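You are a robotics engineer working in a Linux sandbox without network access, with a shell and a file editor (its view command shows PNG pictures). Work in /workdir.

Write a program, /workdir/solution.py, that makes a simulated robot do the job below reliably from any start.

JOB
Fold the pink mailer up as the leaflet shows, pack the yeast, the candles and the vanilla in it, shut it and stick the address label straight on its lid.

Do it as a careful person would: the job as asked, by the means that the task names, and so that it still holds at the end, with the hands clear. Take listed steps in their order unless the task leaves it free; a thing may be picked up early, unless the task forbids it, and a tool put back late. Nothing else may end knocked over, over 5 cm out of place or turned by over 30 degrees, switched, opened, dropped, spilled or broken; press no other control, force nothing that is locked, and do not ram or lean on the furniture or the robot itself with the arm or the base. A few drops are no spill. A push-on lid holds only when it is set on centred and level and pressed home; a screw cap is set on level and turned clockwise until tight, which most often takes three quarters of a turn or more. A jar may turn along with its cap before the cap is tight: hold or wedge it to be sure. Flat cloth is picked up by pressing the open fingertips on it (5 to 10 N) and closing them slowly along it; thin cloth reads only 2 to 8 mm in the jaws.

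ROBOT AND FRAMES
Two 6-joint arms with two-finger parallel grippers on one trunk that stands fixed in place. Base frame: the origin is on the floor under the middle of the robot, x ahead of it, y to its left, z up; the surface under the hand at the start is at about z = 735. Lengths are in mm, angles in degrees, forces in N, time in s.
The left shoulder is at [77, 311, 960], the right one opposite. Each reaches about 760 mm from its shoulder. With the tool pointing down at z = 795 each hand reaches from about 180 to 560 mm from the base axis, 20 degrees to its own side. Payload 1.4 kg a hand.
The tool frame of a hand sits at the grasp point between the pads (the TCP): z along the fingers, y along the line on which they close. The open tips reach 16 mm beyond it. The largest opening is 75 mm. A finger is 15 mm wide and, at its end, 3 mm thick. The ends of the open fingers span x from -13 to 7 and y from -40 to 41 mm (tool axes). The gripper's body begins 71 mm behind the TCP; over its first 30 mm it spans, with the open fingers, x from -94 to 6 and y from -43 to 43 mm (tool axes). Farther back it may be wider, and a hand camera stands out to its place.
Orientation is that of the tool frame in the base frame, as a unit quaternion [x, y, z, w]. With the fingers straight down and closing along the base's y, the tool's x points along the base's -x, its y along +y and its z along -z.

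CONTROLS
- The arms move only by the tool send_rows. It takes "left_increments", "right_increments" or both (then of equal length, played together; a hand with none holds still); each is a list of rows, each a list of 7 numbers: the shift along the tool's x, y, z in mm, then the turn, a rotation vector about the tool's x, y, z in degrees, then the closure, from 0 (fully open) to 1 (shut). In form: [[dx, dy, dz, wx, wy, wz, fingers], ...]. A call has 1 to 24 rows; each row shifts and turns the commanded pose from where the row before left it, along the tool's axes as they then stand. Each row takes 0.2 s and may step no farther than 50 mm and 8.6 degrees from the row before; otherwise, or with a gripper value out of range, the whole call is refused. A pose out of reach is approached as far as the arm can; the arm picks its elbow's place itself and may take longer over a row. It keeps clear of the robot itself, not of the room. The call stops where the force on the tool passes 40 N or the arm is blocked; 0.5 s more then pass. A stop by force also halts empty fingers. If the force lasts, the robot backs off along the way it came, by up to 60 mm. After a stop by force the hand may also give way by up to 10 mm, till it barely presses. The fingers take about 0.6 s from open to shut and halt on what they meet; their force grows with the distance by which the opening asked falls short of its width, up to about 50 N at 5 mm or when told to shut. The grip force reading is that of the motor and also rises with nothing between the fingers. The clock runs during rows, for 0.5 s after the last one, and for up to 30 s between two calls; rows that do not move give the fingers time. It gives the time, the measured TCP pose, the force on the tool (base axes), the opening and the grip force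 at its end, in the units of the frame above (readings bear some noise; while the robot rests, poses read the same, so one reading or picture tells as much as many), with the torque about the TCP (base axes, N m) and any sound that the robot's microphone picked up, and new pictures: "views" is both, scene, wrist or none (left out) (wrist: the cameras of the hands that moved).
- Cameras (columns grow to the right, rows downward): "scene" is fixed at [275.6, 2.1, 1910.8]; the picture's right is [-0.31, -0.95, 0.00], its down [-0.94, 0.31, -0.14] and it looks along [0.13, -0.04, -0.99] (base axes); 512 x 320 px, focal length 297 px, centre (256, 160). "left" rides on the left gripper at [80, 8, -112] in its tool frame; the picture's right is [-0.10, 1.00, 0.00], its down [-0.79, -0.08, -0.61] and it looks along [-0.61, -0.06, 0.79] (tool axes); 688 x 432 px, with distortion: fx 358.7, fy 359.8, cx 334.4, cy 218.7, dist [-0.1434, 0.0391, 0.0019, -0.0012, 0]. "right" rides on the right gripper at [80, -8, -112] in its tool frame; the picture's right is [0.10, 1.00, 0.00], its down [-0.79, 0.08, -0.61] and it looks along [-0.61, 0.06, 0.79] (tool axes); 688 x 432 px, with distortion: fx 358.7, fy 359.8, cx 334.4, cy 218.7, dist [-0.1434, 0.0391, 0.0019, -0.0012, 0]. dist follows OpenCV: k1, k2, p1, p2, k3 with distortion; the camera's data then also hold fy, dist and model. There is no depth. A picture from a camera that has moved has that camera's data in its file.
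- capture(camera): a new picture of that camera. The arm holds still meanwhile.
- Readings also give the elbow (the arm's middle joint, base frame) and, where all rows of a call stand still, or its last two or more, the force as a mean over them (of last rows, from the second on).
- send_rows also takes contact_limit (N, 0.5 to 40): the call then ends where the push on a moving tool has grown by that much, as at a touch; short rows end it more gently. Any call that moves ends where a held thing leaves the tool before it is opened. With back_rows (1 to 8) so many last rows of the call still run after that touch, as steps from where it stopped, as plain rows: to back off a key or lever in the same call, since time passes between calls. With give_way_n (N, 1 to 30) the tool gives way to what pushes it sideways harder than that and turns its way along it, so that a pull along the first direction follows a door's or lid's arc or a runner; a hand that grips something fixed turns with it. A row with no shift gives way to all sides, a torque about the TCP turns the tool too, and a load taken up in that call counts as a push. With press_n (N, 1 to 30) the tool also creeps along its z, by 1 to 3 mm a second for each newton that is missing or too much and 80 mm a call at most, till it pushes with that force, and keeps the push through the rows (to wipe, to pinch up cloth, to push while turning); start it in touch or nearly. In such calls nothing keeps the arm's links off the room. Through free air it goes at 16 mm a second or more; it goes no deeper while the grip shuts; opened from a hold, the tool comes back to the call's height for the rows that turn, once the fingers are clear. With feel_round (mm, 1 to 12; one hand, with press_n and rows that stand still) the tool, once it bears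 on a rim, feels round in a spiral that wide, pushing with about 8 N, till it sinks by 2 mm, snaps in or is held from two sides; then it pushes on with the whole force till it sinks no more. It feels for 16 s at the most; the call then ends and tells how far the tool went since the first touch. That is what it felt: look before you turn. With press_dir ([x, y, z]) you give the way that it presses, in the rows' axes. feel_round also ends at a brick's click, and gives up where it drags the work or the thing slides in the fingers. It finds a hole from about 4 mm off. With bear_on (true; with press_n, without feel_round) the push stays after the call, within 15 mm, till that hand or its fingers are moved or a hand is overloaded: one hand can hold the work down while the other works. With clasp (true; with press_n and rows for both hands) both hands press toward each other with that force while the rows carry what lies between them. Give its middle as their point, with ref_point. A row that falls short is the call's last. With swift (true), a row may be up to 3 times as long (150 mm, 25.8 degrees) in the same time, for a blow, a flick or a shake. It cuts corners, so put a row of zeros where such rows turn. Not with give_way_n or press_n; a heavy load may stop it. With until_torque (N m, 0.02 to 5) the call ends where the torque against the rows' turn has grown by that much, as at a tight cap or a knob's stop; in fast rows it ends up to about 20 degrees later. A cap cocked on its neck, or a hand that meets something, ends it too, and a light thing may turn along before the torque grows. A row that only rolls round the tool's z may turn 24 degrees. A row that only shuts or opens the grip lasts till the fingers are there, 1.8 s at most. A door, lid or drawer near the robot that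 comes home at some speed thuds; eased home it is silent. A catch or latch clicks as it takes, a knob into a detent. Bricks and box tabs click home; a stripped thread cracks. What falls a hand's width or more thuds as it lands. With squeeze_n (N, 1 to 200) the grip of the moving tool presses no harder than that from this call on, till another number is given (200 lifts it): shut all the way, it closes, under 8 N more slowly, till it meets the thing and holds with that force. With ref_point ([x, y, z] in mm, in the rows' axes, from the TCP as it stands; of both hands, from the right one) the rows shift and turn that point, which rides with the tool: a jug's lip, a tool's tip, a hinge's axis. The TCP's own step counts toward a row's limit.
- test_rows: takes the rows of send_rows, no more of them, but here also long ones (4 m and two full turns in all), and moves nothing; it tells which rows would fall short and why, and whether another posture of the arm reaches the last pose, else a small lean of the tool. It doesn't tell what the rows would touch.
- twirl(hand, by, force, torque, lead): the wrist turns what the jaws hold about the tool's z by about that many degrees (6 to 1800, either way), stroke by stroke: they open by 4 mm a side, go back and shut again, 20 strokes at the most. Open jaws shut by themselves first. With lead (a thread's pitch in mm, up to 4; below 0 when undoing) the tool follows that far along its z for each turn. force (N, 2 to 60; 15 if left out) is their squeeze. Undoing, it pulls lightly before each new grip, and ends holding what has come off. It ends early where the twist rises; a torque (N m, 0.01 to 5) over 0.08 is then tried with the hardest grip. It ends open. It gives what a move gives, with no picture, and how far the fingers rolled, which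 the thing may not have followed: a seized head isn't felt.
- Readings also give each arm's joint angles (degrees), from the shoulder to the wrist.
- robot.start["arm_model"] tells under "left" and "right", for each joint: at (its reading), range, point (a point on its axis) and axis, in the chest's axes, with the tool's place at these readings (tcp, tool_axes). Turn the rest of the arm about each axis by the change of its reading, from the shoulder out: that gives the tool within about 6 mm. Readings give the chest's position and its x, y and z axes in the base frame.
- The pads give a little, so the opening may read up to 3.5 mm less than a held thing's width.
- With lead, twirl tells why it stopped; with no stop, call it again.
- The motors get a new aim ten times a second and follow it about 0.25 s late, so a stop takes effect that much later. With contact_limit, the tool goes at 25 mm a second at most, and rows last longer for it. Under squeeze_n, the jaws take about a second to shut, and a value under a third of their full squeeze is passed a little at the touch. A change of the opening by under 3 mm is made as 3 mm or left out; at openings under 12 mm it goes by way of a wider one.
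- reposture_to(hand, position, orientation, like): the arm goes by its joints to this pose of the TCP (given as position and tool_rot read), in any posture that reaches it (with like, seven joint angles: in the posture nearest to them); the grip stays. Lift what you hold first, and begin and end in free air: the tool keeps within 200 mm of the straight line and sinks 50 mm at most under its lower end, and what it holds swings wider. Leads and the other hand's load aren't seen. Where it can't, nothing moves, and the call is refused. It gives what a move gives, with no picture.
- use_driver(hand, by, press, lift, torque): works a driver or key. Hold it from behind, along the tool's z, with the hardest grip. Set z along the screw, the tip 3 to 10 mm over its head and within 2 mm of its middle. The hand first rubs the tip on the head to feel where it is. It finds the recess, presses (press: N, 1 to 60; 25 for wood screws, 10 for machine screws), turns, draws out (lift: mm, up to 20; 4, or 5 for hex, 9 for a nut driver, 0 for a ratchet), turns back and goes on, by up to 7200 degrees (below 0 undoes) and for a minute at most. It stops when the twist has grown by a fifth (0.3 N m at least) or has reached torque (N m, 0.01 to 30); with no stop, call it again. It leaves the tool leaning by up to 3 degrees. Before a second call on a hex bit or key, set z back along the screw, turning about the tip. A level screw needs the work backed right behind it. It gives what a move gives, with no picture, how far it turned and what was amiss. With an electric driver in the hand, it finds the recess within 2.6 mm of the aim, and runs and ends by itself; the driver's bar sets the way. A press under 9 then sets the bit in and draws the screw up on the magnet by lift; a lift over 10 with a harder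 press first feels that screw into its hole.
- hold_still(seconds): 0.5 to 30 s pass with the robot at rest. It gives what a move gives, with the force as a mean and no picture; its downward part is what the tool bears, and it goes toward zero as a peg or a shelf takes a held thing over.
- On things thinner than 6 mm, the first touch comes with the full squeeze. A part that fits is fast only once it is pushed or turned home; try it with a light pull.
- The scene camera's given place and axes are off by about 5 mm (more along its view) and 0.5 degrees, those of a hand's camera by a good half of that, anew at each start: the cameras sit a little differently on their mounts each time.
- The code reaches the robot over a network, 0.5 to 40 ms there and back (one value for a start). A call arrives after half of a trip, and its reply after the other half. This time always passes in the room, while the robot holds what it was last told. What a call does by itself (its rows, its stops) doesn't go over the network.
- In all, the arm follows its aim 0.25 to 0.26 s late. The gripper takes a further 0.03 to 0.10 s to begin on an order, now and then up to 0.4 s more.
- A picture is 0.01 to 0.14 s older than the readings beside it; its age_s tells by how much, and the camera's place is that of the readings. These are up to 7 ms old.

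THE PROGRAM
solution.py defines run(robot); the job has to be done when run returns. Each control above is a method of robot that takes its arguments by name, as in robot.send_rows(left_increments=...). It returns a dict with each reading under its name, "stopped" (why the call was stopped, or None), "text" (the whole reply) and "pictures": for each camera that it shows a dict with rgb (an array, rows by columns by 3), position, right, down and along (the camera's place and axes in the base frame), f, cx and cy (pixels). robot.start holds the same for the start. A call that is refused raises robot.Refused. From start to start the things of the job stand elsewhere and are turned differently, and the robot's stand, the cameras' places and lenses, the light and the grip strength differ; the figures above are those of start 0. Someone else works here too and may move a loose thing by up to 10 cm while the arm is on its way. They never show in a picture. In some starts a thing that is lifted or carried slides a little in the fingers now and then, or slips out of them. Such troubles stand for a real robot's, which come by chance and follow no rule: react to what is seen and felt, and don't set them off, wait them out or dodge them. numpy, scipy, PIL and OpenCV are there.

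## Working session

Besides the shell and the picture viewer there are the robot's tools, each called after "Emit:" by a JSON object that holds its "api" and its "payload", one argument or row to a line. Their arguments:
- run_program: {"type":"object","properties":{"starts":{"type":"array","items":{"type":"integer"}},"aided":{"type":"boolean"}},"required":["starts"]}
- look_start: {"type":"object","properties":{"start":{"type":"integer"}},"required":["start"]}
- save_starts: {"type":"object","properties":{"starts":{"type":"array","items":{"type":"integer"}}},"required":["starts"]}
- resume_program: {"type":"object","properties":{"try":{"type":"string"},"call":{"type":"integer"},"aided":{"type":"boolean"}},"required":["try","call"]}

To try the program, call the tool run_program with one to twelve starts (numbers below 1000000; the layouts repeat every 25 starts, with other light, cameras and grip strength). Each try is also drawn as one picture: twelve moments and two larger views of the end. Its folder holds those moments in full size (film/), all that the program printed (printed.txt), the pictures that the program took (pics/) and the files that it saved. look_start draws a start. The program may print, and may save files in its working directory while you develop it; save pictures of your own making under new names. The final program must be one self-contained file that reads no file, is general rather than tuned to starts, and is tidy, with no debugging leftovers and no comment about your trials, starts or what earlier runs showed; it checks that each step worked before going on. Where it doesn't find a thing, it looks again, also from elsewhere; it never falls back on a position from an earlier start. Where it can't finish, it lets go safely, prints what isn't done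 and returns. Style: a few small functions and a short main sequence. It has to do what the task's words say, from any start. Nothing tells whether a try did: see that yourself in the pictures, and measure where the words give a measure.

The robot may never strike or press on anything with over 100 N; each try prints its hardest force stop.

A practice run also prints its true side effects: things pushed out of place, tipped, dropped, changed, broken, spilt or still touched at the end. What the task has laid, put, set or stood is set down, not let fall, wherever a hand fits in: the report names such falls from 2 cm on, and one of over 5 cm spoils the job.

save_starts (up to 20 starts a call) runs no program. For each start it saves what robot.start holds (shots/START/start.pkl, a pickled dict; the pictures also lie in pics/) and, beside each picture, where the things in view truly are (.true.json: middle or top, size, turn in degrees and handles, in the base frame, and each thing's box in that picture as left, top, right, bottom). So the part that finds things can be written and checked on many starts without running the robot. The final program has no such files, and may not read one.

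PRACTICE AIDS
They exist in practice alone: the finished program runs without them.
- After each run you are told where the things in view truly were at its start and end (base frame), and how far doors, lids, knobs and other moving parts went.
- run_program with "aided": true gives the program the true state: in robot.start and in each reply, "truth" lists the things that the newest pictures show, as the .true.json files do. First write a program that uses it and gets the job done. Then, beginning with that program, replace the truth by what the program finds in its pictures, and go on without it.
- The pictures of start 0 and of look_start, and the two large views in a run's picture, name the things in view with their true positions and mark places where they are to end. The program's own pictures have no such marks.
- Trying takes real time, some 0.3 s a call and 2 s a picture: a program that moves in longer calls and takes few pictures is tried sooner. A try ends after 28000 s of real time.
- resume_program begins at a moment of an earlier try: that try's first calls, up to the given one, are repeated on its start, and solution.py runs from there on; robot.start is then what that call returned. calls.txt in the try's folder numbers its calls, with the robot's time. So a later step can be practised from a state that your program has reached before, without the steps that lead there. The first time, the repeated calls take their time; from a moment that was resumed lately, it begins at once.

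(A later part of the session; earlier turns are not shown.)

View /workdir/tmp/a.png

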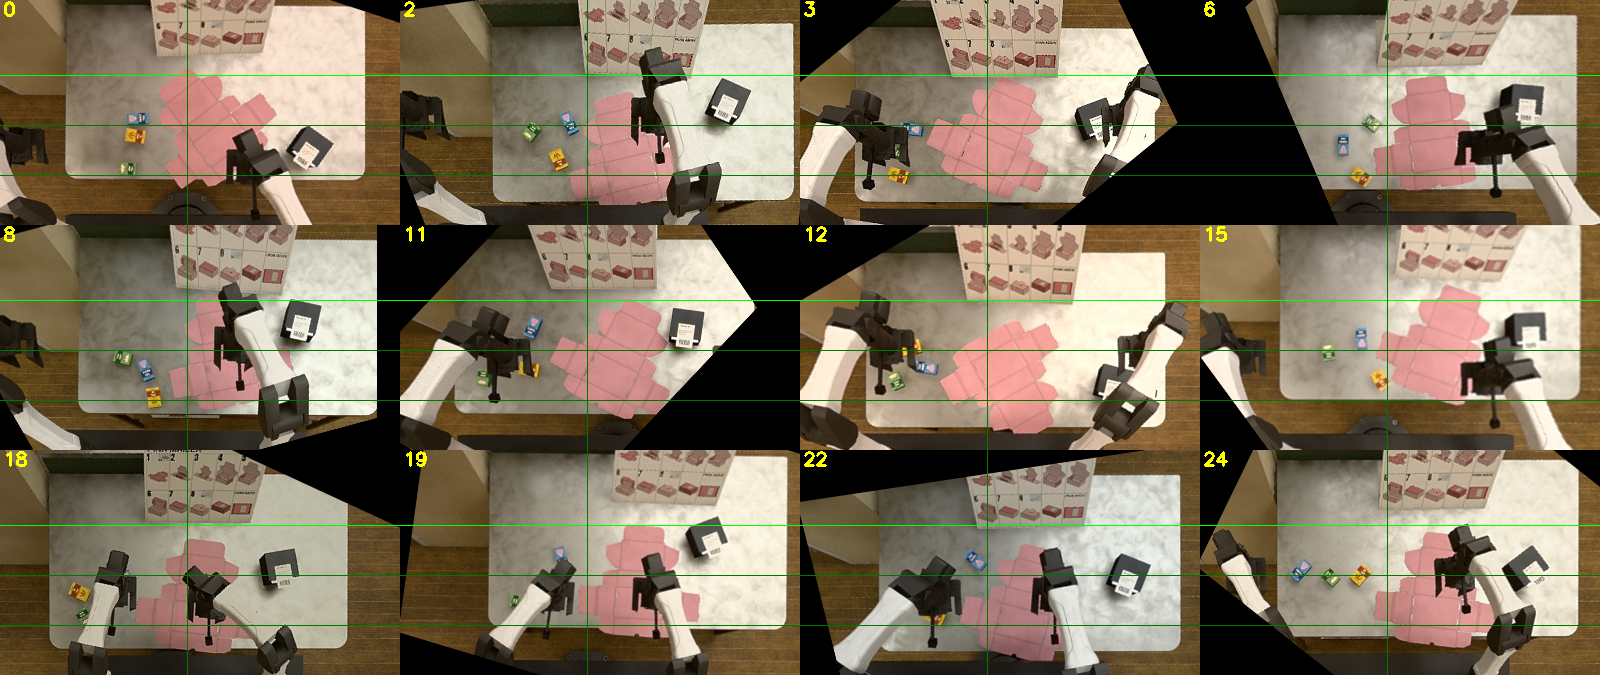

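```bash
cd /workdir; wc -l src/* dev/*.py; cat src/a_core.py
```

```text
  302 src/a_core.py
   41 src/b_blank.py
  213 src/d_fold.py
   35 src/e_pack.py
  111 src/f_lid.py
   63 src/g_label.py
   40 dev/ba.py
   31 dev/ba2.py
   55 dev/calfit.py
   24 dev/calmodel.py
   64 dev/devtools.py
   26 dev/dry.py
   15 dev/dv.py
   20 dev/e1.py
   37 dev/e10.py
   10 dev/e11.py
   10 dev/e12.py
   21 dev/e13.py
   18 dev/e14.py
   10 dev/e15.py
   15 dev/e16.py
   10 dev/e17.py
    8 dev/e18.py
    6 dev/e19.py
   30 dev/e2.py
    7 dev/e20.py
   15 dev/e3.py
   14 dev/e4.py
   17 dev/e5.py
   39 dev/e6.py
   16 dev/e7.py
   18 dev/e8.py
    9 dev/e9.py
   80 dev/geo.py
   13 dev/hist.py
   39 dev/kin.py
   42 dev/lib0.py
 1524 total
import math
import re
from collections import namedtuple

import cv2
import numpy as np
from scipy.ndimage import map_coordinates
from scipy.spatial.transform import Rotation

TABLE = 735.0
CARD = 3.0
X, Y, Z = np.eye(3)
JOINTS = [0, 1, 3, 4, 5, 6]
TIP = np.array([2.0, 0.0, 16.0])  # between the fingertips, from the TCP

# Where the fingertips are, the tool's axes, and the force that the tips exert.
Pose = namedtuple("Pose", "p R f", defaults=[np.zeros(3)])


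class Failed(Exception):
    """A step that could not be done."""


def vec(*v):
    return np.array(v, float)


def norm(v):
    return float(np.linalg.norm(v))


def unit(v):
    return np.asarray(v, float) / norm(v)


def rot(v):
    return cv2.Rodrigues(np.asarray(v, float))[0]


def rotvec(R):
    return Rotation.from_matrix(R).as_rotvec()


def turn(axis, degrees):
    return rot(unit(axis) * math.radians(degrees))


def frame(z, x):
    """Tool axes with the fingers along z and the camera's side toward x."""
    z = unit(z)
    x = unit(np.asarray(x, float) - z * np.dot(z, x))
    return np.stack([x, np.cross(z, x), z], 1)


DOWN = frame(-Z, -X)


def between(a, b, step, swing, least=1):
    """Poses from a (left out) to b, at most step mm and swing degrees apart."""
    w = rotvec(b.R @ a.R.T)
    n = math.ceil(max(least, norm(b.p - a.p) / step, math.degrees(norm(w)) / swing, norm(b.f - a.f) / 2.5))
    return [Pose(a.p + (b.p - a.p) * s, rot(w * s) @ a.R, a.f + (b.f - a.f) * s) for s in np.arange(1, n + 1) / n]


class Arm:
    """One arm: its kinematics, its calibration and what it was last told."""

    SAG = vec(0, 0.08, 0.0, 0.7, 0.7, 1.5)  # unread give, degrees per N m of weight
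    GIVE = np.degrees(1e-3 / vec(80, 80, 80, 10, 10, 10))  # the motors' give, degrees per N mm
    HOME = vec(20, 20, 100, 40, 80, 0)
    BAND = vec(0.26, 0.82, 0.55, 0.58, 0.52, 0.42)  # by how much friction holds each joint back

    def __init__(self, name, start):
        model, chest = start["arm_model"][name], vec(*start["chest position"])
        self.name, self.side = name, 1 if name == "left" else -1
        self.q0 = vec(*model["at"])[JOINTS]
        self.limits = np.array(model["range"])[JOINTS]
        self.points = np.array(model["point"])[JOINTS] + chest
        self.axes = [unit(model["axis"][j]) for j in JOINTS]
        self.tool = Rotation.from_matrix(np.array(model["tool_axes"]).T).as_matrix()
        self.tip = vec(*model["tcp"]) + chest + self.tool @ TIP
        self.cal = np.zeros(15)  # joint offsets, base shift, camera shift, camera turn
        self.grip = 0.0
        self.point = np.zeros(3)  # the point of the hand that poses refer to, from TIP
        self.read(start)
        self.rebase()
        picture = start["pictures"][name]
        p, R, _ = self.reading
        axes = np.stack([picture[k] for k in ("right", "down", "along")], 1)
        self.mount = R.T @ (picture["position"] - p), R.T @ axes

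    def read(self, reply):
        key = self.name + "_"
        self.q = vec(*reply[key + "joint angles"])[JOINTS]
        R = Rotation.from_quat(reply[key + "tool_rot"]).as_matrix()
        self.reading = Pose(vec(*reply[key + "position"]) + R @ TIP, R)
        self.force = vec(*reply[key + "wrist_force"])
        self.width = reply[key + "gripper_width"]

    def use(self, point=(0, 0, 0)):
        """Let poses and pushes refer to this point of the hand."""
        self.point = vec(*point)

    def rebase(self):
        """After a stop the command restarts from where the hand is."""
        self.sent, self.q_aim, self.push = self.tcp(self.q), self.q, np.zeros(3)
        self.bias, self.lag = np.zeros(6), np.zeros(6)

    def sync(self):
        """Take the present place as the aim; right only where the hand bears just its planned push."""
        self.bias += self.q_aim - self.q
        self.q_aim = self.q

    def chain(self, q):
        R, t, points, axes = np.eye(3), np.zeros(3), [], []
        for axis, point, angle in zip(self.axes, self.points, np.radians(q - self.q0)):
            points.append(R @ point + t)
            axes.append(R @ axis)
            R = R @ rot(axis * angle)
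            t = points[-1] - R @ point
        return R @ self.tip + t, R @ self.tool, np.array(points), np.array(axes)

    def sag(self, q, push=np.zeros(3)):
        """How far the links give, unread, under their weight and the tips' push."""
        p, R, points, axes = self.chain(q)
        centres = np.vstack([(points[1:4] + points[2:5]) / 2, points[5], p + R @ vec(-37, 0, -111)])
        moments = np.cumsum((centres * vec(1.2, 0.9, 0.4, 0.35, 0.7)[:, None])[::-1], 0)[::-1]
        levers = moments - points[1:] * vec(3.55, 2.35, 1.45, 1.05, 0.7)[:, None]
        weight = 9.81 * vec(0, *(axes[1:, 1] * levers[:, 0] - axes[1:, 0] * levers[:, 1]))
        return self.SAG * 1e-3 * (weight - np.cross(axes, p + R @ self.point - points) @ push)

    def true_pose(self, q, cal=None, sag=None):
        cal = self.cal if cal is None else cal
        p, R = self.chain(q + cal[:6] + (self.sag(q, self.push) if sag is None else sag))[:2]
        return Pose(p + cal[6:9], R)

    @property
    def pose(self):
        p, R, _ = self.true_pose(self.q)
        return Pose(p + R @ self.point + self.reading.p - self.chain(self.q)[0], R)

    @property
    def aim(self):
        p, R, _ = self.true_pose(self.q_aim)
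        return Pose(p + R @ self.point, R, self.push)

    def solve(self, pose, q):
        """Joint readings that truly put the tool at pose, and by how much they miss it."""
        for i in range(40):
            if i < 3 or i % 4 == 0:
                offset = self.cal[:6] + self.sag(q, pose.f)
            p, R, points, axes = self.chain(q + offset)
            miss = np.r_[pose.p - pose.R @ self.point - self.cal[6:9] - p, 200 * rotvec(pose.R @ R.T)]
            if norm(miss) < 0.1:
                break
            J = np.hstack([np.cross(axes, p - points), 200 * axes]).T
            step = np.degrees(np.linalg.solve(J.T @ J + 10 * np.eye(6), J.T @ miss))
            q = np.clip(q + step * min(1, 25 / abs(step).max()), self.limits[:, 0] + 3, self.limits[:, 1] - 3)
        return q, norm(miss)

    def command(self, pose):
        """What to tell the arm so that it truly reaches pose, with friction and the push made up for."""
        q, miss = self.solve(pose, self.q_aim)
        if miss > 3:
            raise Failed(f"the {self.name} hand does not reach {pose.p.round()}")
        self.lag = np.clip(self.lag + (q - self.q_aim) / 0.08, -1, 1)
        self.q_aim, self.push = q, pose.f
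        p, R, points, axes = self.chain(q)
        give = self.GIVE * (np.cross(axes, p + R @ self.point - points) @ pose.f)
        q = q + self.bias + self.BAND * self.lag + give
        return self.tcp(np.clip(q, self.limits[:, 0] + 0.5, self.limits[:, 1] - 0.5))

    def tcp(self, q):
        p, R = self.chain(q)[:2]
        return Pose(p - R @ TIP, R)

    def row(self, target):
        """The row that takes the command on to target."""
        (p, R, _), self.sent = self.sent, target
        return [*np.r_[R.T @ (target.p - p), np.degrees(rotvec(R.T @ target.R))].round(5).tolist(), self.grip]


class Bot:
    """Both arms, moved in true base coordinates."""

    def __init__(self, robot):
        self.robot, self.last, self.clicks = robot, robot.start, 0
        self.left, self.right = self.arms = Arm("left", robot.start), Arm("right", robot.start)

    def note(self, reply):
        self.last = reply
        self.clicks += sum(line.count("click") for line in reply["text"].split("\n") if line.startswith("heard"))
        for arm in self.arms:
            arm.read(reply)

    def send(self, targets, **options):
        """Send lists of commands, one for each arm and all of one length. A grip that merely shifts does not end it."""
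        count = len(next(iter(targets.values())))
        done = 0
        for _ in range(count + 5):
            rows, index = {arm.name + "_increments": [] for arm in targets}, []
            for i in range(done, count):
                n = max(len(between(arm.sent, steps[i], 49, 8.5)) for arm, steps in targets.items())
                if len(index) + n > 24:
                    break
                index += [i] * n
                for arm, steps in targets.items():
                    rows[arm.name + "_increments"] += map(arm.row, between(arm.sent, steps[i], 49, 8.5, n))
            self.note(self.robot.send_rows(**rows, **options))
            stop, done = self.last["stopped"], index[-1] + 1
            if stop or "out of reach" in self.last["text"]:
                if "held thing left" not in (stop or ""):
                    break
                done = index[int(re.search(r"row (\d+)", stop)[1]) - 1]
                targets = {arm: targets.get(arm, [arm.sent] * count) for arm in self.arms}
                for arm in self.arms:
                    arm.sent = arm.tcp(arm.q)
            if done == count:
                return
        for arm in self.arms if stop else targets:
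            arm.rebase()
        raise Failed(stop or "a pose was out of reach")

    def play(self, paths, **options):
        self.send({arm: [arm.command(pose) for pose in poses] for arm, poses in paths.items()}, **options)

    def path(self, arm, poses, step):
        out, at = [], arm.aim
        for pose in poses:
            out += between(at, pose, step, min(6.0, step))
            at = pose
        return out

    def go(self, arm, *poses, step=35, grip=None, **options):
        if grip is not None:
            arm.grip = grip
        return self.play({arm: self.path(arm, poses, step)}, **options)

    def travel(self, arm, pose, grip=None):
        """Take a raised hand to pose by turning its joints evenly, never dipping on the way."""
        q, miss = arm.solve(pose, arm.HOME * vec(arm.side, 1, 1, 1, 1, 1))
        if miss > 3:
            raise Failed(f"the {arm.name} hand does not reach {pose.p.round()}")
        start, poses = arm.aim, []
        arm.bias *= 0
        n = math.ceil(max(0.1, abs(q - arm.q_aim).max() / 6, norm(pose.p - start.p) / 38))
        for s in np.arange(1, n + 1) / n:
            p, R, _ = arm.true_pose(arm.q_aim + (q - arm.q_aim) * s)
            p = p + R @ arm.point
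            poses.append(Pose(vec(p[0], p[1], max(p[2], start.p[2] + (pose.p[2] - start.p[2]) * s)), R))
        if grip is not None:
            arm.grip = grip
        return self.play({arm: poses})

    def land(self, arm, pose, back=12 * Z):
        """Bring a free hand exactly to pose, coming from pose + back."""
        for _ in range(3):
            self.go(arm, Pose(pose.p + back, pose.R), pose)
            miss = norm(arm.pose.p - pose.p)
            if (arm.pose.p - pose.p) @ unit(back) > 7:
                raise Failed(f"the {arm.name} hand came down on something")
            arm.sync()
            if miss < 1.5:
                break

    def follow(self, arm, *poses, step=8):
        """Go through poses one by one, making up for the load met on the way."""
        for pose in poses:
            self.go(arm, pose, step=step)
            arm.sync()

    def jaws(self, arm, opening, rows=3, **options):
        arm.grip = 1 - opening / 75
        self.send({arm: [arm.sent] * rows}, **options)

    def wait(self, seconds):
        self.note(self.robot.hold_still(seconds=seconds))


def hand(camera, ahead=0, outward=0):
    """Tool axes: fingers down with the camera at that bearing, then the wrist leant so many degrees toward x and y."""
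    return rot(np.radians([-outward, ahead, 0])) @ frame(-Z, turn(Z, camera) @ X)


class Place:
    """A frame on the table; with side -1 its y is mirrored, so that one recipe serves both sides."""

    def __init__(self, x, y, heading, side=1):
        self.origin, self.heading, self.side = vec(x, y, TABLE), heading, side
        self.axes = turn(Z, heading) * vec(1, side, 1)

    def toward(self, arm):
        return Place(*self.origin[:2], self.heading, arm.side)

    def world(self, p):
        return self.origin + np.asarray(p, float) @ self.axes.T

    def local(self, p):
        return (p - self.origin) @ self.axes

    def __call__(self, p, R, f=(0, 0, 0)):
        return Pose(self.world(p), self.axes @ R * vec(1, self.side, 1), self.axes @ f)
```

```bash
cd /workdir; cat src/b_blank.py src/d_fold.py
```

```text
def mirrored(points):
    return points + [(x, -y) for x, y in points[::-1]]


def panel_table():
    """For each panel of the flat blank: its parent, a point of its crease, the way out from there and its outline."""
    panels = {
        "base": (None, (0, 0), (1, 0), mirrored([(-61.5, 98), (61.5, 98)])),
        "front": ("base", (-61.5, 0), (-1, 0), mirrored([(-130.5, 95), (-61.5, 95)])),
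        "back": ("base", (61.5, 0), (1, 0), mirrored([(61.5, 95), (130.5, 95)])),
        "lid": ("back", (130.5, 0), (1, 0), mirrored([(130.5, 87.5), (248, 87.5)])),
        "flap": ("lid", (248, 0), (1, 0), mirrored([(248, 82.3), (290, 82.3), (304, 76.5), (310.5, 62)])),
    }
    ear = [(65, 95), (65, 152.5), (112, 152.5), (126, 127), (128, 95)]
    wing = [(130.5, 87.5), (138, 108.5), (147, 120), (156, 129), (183, 146.5), (221, 146.5), (241.5, 87.5)]
    for side in (1, -1):
        for name, parent, outline in (
            ("front ear", "front", [(-x, y) for x, y in ear[::-1]]),
            ("back ear", "back", ear),
            ("wing", "lid", wing),
            ("outer", "base", [(-63, 98), (-63, 167), (63, 167), (63, 98)]),
            ("top", ("outer", side), [(-58.5, 167), (-58.5, 174), (58.5, 174), (58.5, 167)]),
            ("inner", ("top", side), [(-58.5, 174), (-55.5, 241), (55.5, 241), (58.5, 174)]),
        ):
            panels[name, side] = parent, (0, side * outline[0][1]), (0, side), [(x, side * y) for x, y in outline][::side]
    return panels


PANELS = panel_table()


def lift(folds, name):
    """The turn and shift that take a panel from where it lay flat to where these fold angles put it."""
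    parent, hinge, out, _ = PANELS[name]
    if parent is None:
        return np.eye(3), np.zeros(3)
    R, t = lift(folds, parent)
    hinge, fold = vec(*hinge, CARD / 2), turn((out[1], -out[0], 0), folds.get(name, 0))
    return R @ fold, R @ (hinge - fold @ hinge) + t


def rise(bot, arm, height=170):
    """Take the load off a hand and lift it straight up."""
    p, R, _ = arm.aim
    arm.bias *= 0
    bot.go(arm, Pose(p + 6 * Z, R), Pose(vec(p[0], p[1], max(p[2] + 10, TABLE + height)), R))


def park(bot, arm):
    rise(bot, arm)
    arm.use()
    bot.travel(arm, Pose(vec(330, arm.side * 340, TABLE + 200), DOWN))


def hold(bot, arm, box, spot, R, force=20, height=130):
    """Press the mailer to the table with closed fingers."""
    arm.use()
    side, at = box.toward(arm), vec(*spot, CARD)
    bot.travel(arm, side(at + height * Z, R), grip=1)
    bot.go(arm, side(at + 15 * Z, R))
    bot.go(arm, side(at, R), side(at, R, -force * Z), step=5)


def crease(bot, arm, box, hinge, out, length, R, angle, squeeze):
    """Break a flat panel's crease: one finger presses by the hinge, the other grips the free edge, and the hand rolls."""
    side, out = box.toward(arm), vec(*out, 0)
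    axis, press = np.cross(out, Z), -23 * Z
    inner = -arm.side * np.sign(R[:, 1] @ out)
    opening = min(75, length + 6)
    pivot, level = vec(*hinge, CARD) + out * (length - opening), turn(axis, -2.5) @ R
    arm.use(Y * inner * (opening / 2 + 3))
    bot.travel(arm, side(pivot + 100 * Z, level), grip=1 - opening / 75)
    bot.land(arm, side(pivot + 8 * Z, level))
    bot.go(arm, side(pivot, level), side(pivot, level, press), step=4)
    bot.jaws(arm, length - 9, rows=5, squeeze_n=10)
    show(bot, arm, side, 'pinched')
    arm.use(Y * inner * (arm.width / 2 + 4.5))
    pivot[:2] = side.local(arm.aim.p)[:2]
    bot.go(arm, side(pivot, turn(axis, 2) @ R, press), step=3)
    rolled = turn(axis, angle) @ R
    bot.go(arm, side(pivot, rolled, press), step=4, squeeze_n=squeeze)
    bot.wait(2)
    show(bot, arm, side, 'rolled')
    held = arm.width > length - 8
    rolled = turn(axis, 0.7 * (angle - 14)) @ R
    bot.go(arm, side(pivot, rolled, press), side(pivot + 3 * Z, rolled), step=5)
    bot.go(arm, side(pivot + 3 * Z - 25 * rolled[:, 2], rolled), step=8, grip=1 - min(75, length + 5) / 75, squeeze_n=200)
    bot.go(arm, side(pivot + 110 * Z, R))
    arm.use()
    return held


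# How a fingertip pushes each panel round. A row gives, for one angle of the fold: the tip's place on the flat
# blank and its distance behind the panel, the hand's bearing and leans, the push, and the jaws' opening.
STROKES = {
    "back": [(10, 262, 60, 26, 180, -33, 46, 0.3, 0), (45, 258, 60, 24, 180, -30, 48, 1.2, 0),
             (70, 272, 60, 16, 180, -20, 48, 1.3, 0), (90, 270, 60, 7, 180, -12, 50, 1.3, 0), (140, 270, 60, 4, 180, 0, 50, 1.4, 0)],
    "front": [(12, -128, 60, 12, 90, -20, 25, 0, 0), (22, -126, 60, 15, 90, -20, 25, 0.5, 0), (45, -119, 60, 12, 90, -20, 25, 3.5, 0),
              (70, -111, 60, 7, 90, -21, 25, 4, 0), (90, -110, 60, 3.5, 90, -22, 25, 4.5, 0), (132, -110, 60, 3, 90, -14, 25, 5, 0), (150, -112, 60, 3, 90, -8, 22, 11, 0)],
    "back ear": [(-15, 90, 140, 8, 195, -10, 48, 0, 0), (20, 90, 139, 4, 200, -10, 48, 2, 0),
                 (90, 90, 137, 4, 220, -25, 42, 2, 0), (150, 90, 139, 2, 240, -38, 28, 2, 0), (160, 90, 140, 2, 244, -38, 25, 2, 0)],
    "side": [(14, -10, 237, 12, 180, -20, 25, 0, 0), (22, -10, 234, 16, 180, -20, 25, 0.3, 0), (52, -10, 226, 10, 180, -21, 22, 1.2, 0),
             (82, -10, 224, 4, 180, -22, 15, 1.3, 0), (97, -10, 224, 4, 180, -29, 10, 1.3, 72), (128, -10, 224, 4, 180, -29, 14, 2, 72),
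             (154, -10, 224, 3, 180, -29, 22, 3, 72), (167, -10, 224, 2, 180, -29, 24, 3, 62), (180, -10, 223, 1, 180, -29, 22, 3.5, 59),
             (213, -10, 222, 0, 180, -29, 10, 5, 50), (240, -10, 224, 0, 180, -29, 2, 4, 38), (255, -10, 224, 0, 180, -29, -2, 2, 27),
             (270, -10, 224, 0, 180, -29, -2, 0, 14)],
}


def stroke_pose(side, name, folds, angle):
    """The hand's pose and opening at one angle of a stroke."""
    keys = np.array(STROKES[name])
    u, v, behind, bearing, ahead, outward, push, opening = (np.interp(angle, keys[:, 0], k) for k in keys.T[1:])
    if name == "back":
        R, t = lift({"back": angle, "lid": min(8, angle / 6)}, "flap")
    elif name == "side":
        outer = np.interp(angle, (22, 52, 128), (0, 17, 90))
        top = np.interp(angle, (22, 52, 213, 270), (0, 9, 13, 70))
        R, t = lift({("outer", 1): outer, ("top", 1): top, ("inner", 1): angle - outer - top}, ("inner", 1))
    else:
        panel = name if name in PANELS else (name, 1)
        R, t = lift({**folds, panel: angle}, panel)
    tool = hand(bearing, ahead, outward)
    tip = R @ vec(u, v, -behind) + t + tool[:, 1] * np.sign(tool[1, 1]) * opening / 2
    tip[2] = max(tip[2], 8)
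    pull = np.interp(angle, (110, 140, 215, 250), (0, 2, 2, 0)) if name == "side" else 0
    return side(tip, tool, push * R[:, 2] - pull * Y), opening


def stroke(bot, arm, box, name, folds, start, top, away):
    """Come in from `away` and push a panel round from start to top degrees."""
    side = box.toward(arm)
    arm.use()
    p, R, _ = stroke_pose(side, name, folds, start)[0]
    near = p + side.axes @ away
    bot.travel(arm, Pose(vec(*near[:2], max(near[2] + 10, TABLE + 130)), R), grip=1)
    bot.go(arm, Pose(near + 25 * Z, R))
    bot.go(arm, Pose(near, R), Pose(p, R), step=9)
    arm.sync()
    for angle in [*np.linspace(start, top, round((top - start) / 13) + 1)[1:], top, top]:
        pose, opening = stroke_pose(side, name, folds, angle)
        for _ in range(3):
            bot.go(arm, pose, step=12, grip=1 - opening / 75, squeeze_n=10)
            lag = (pose.p - arm.pose.p) @ pose.f / max(0.1, norm(pose.f))
            arm.sync()
            show(bot, arm, side, '%s %d' % (name, angle), pose)
            if lag < 4:
                break
        else:
            return False
    return True


def relax(bot, arm, box, name, folds, top, away):
    """Let a panel spring back gently and leave it."""
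    side = box.toward(arm)
    angles = np.linspace(top, 0.7 * (top - 20) - 15, 7)[1:]
    poses = [stroke_pose(side, name, folds, angle)[0] for angle in angles]
    arm.bias *= 0
    bot.go(arm, *[Pose(p, R, f * share) for (p, R, f), share in zip(poses, (0.8, 0.6, 0.4, 0.2, 0, 0))], step=12)
    bot.go(arm, Pose(poses[-1].p + side.axes @ away, poses[-1].R))
    show(bot, arm, side, name + ' left')


def turn_ear(bot, arm, box):
    """Take a front ear by its top edge and turn it in well past square."""
    side = box.toward(arm)

    def at(angle, above=0):
        R, t = lift({"front": 87, ("front ear", 1): angle}, ("front ear", 1))
        tool = lift({"front": 87, ("front ear", 1): max(angle, 30)}, ("front ear", 1))[0] @ turn(Z, 10) @ frame(X, -Y)
        return side(R @ vec(-114, 126, CARD / 2) + t + above * Z, tool)

    arm.use()
    bot.travel(arm, at(0, 90), grip=0.2)
    bot.land(arm, at(0), 35 * Z)
    bot.go(arm, at(30), at(30), at(30), step=6, grip=1, squeeze_n=20)
    show(bot, arm, side, 'gripped')
    bot.go(arm, *map(at, range(45, 157, 10)))
    bot.wait(4)
    show(bot, arm, side, 'turned')
    bot.go(arm, *map(at, (135, 115, 95)))
    bot.jaws(arm, 22, squeeze_n=200)
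    bot.go(arm, at(95, 40), at(95, 100))
    show(bot, arm, side, 'ear left')


def anchor(bot, arm, box, back):
    """Pull the back wall upright by one of its ears, and hold the mailer down by it."""
    side = box.toward(arm)

    def at(wall, ear, above=0, press=0):
        R, t = lift({"back": wall, ("back ear", 1): ear}, ("back ear", 1))
        tool = hand(180, 48 - wall, 0)
        return side(R @ vec(98, 136, CARD / 2) + t - above * tool[:, 2], tool, -press * Z)

    arm.use()
    bot.travel(arm, at(back, 78, 110), grip=0.35)
    bot.land(arm, at(back, 78), 35 * Z)
    bot.jaws(arm, 0, squeeze_n=40)
    show(bot, arm, side, 'gripped')
    bot.go(arm, at(90, 88, press=4), at(91, 88, press=14), step=4)
    show(bot, arm, side, 'anchored')
def seat(bot, arm, box):
    """Push the rolled-in wall flat with one finger and press on its top with the palm till the tabs click."""
    side, clicks = box.toward(arm), bot.clicks

    def at(height, out=0, press=0):
        return side((-42, 95.3, height), hand(180, -45, 0), (0, out, -press))

    bot.jaws(arm, 18, squeeze_n=200)
    arm.use((47, 0, -47))
    bot.go(arm, at(30, 3), step=5)
    tab(bot, arm, 'leant')
    bot.jaws(arm, 10.8)
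    for out in (7, 8, 6, 9, 7):
        bot.go(arm, at(17, out - 1, 4), at(17, out, 12), at(17, out, 30), step=3)
        bot.wait(2)
        tab(bot, arm, 'pressed')
        bot.go(arm, at(17, 1, 30), step=3)
        bot.wait(1.5)
        tab(bot, arm, 'eased')
        if bot.clicks >= clicks + 2:
            break
    else:
        raise Failed("the side wall's tabs did not click")
    bot.go(arm, at(17, 0, 12), step=3)
    tab(bot, arm, 'seated')


def fold_side(bot, arm, box):
    """Raise a side wall, roll it in over the ears and lock it."""
    if not stroke(bot, arm, box, "side", {}, 14, 240, 25 * Y):
        raise Failed("the side wall did not roll in")
    bot.go(arm, *[stroke_pose(box.toward(arm), "side", {}, 262)[0]] * 5, step=4, grip=1, squeeze_n=25)
    bot.jaws(arm, 0, squeeze_n=45)
    bot.wait(2)
    tab(bot, arm, 'pinched')
    seat(bot, arm, box)


def let_go(bot, arm, opening=30, back=70):
    """Unload a hand, open it and draw it back along its fingers, then up."""
    p, R, _ = arm.aim
    arm.bias *= 0
    bot.go(arm, Pose(arm.pose.p, R))
    bot.jaws(arm, opening, squeeze_n=200)
    bot.go(arm, Pose(arm.aim.p - back * R[:, 2], R), step=15)
    arm.use()
    rise(bot, arm)
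```

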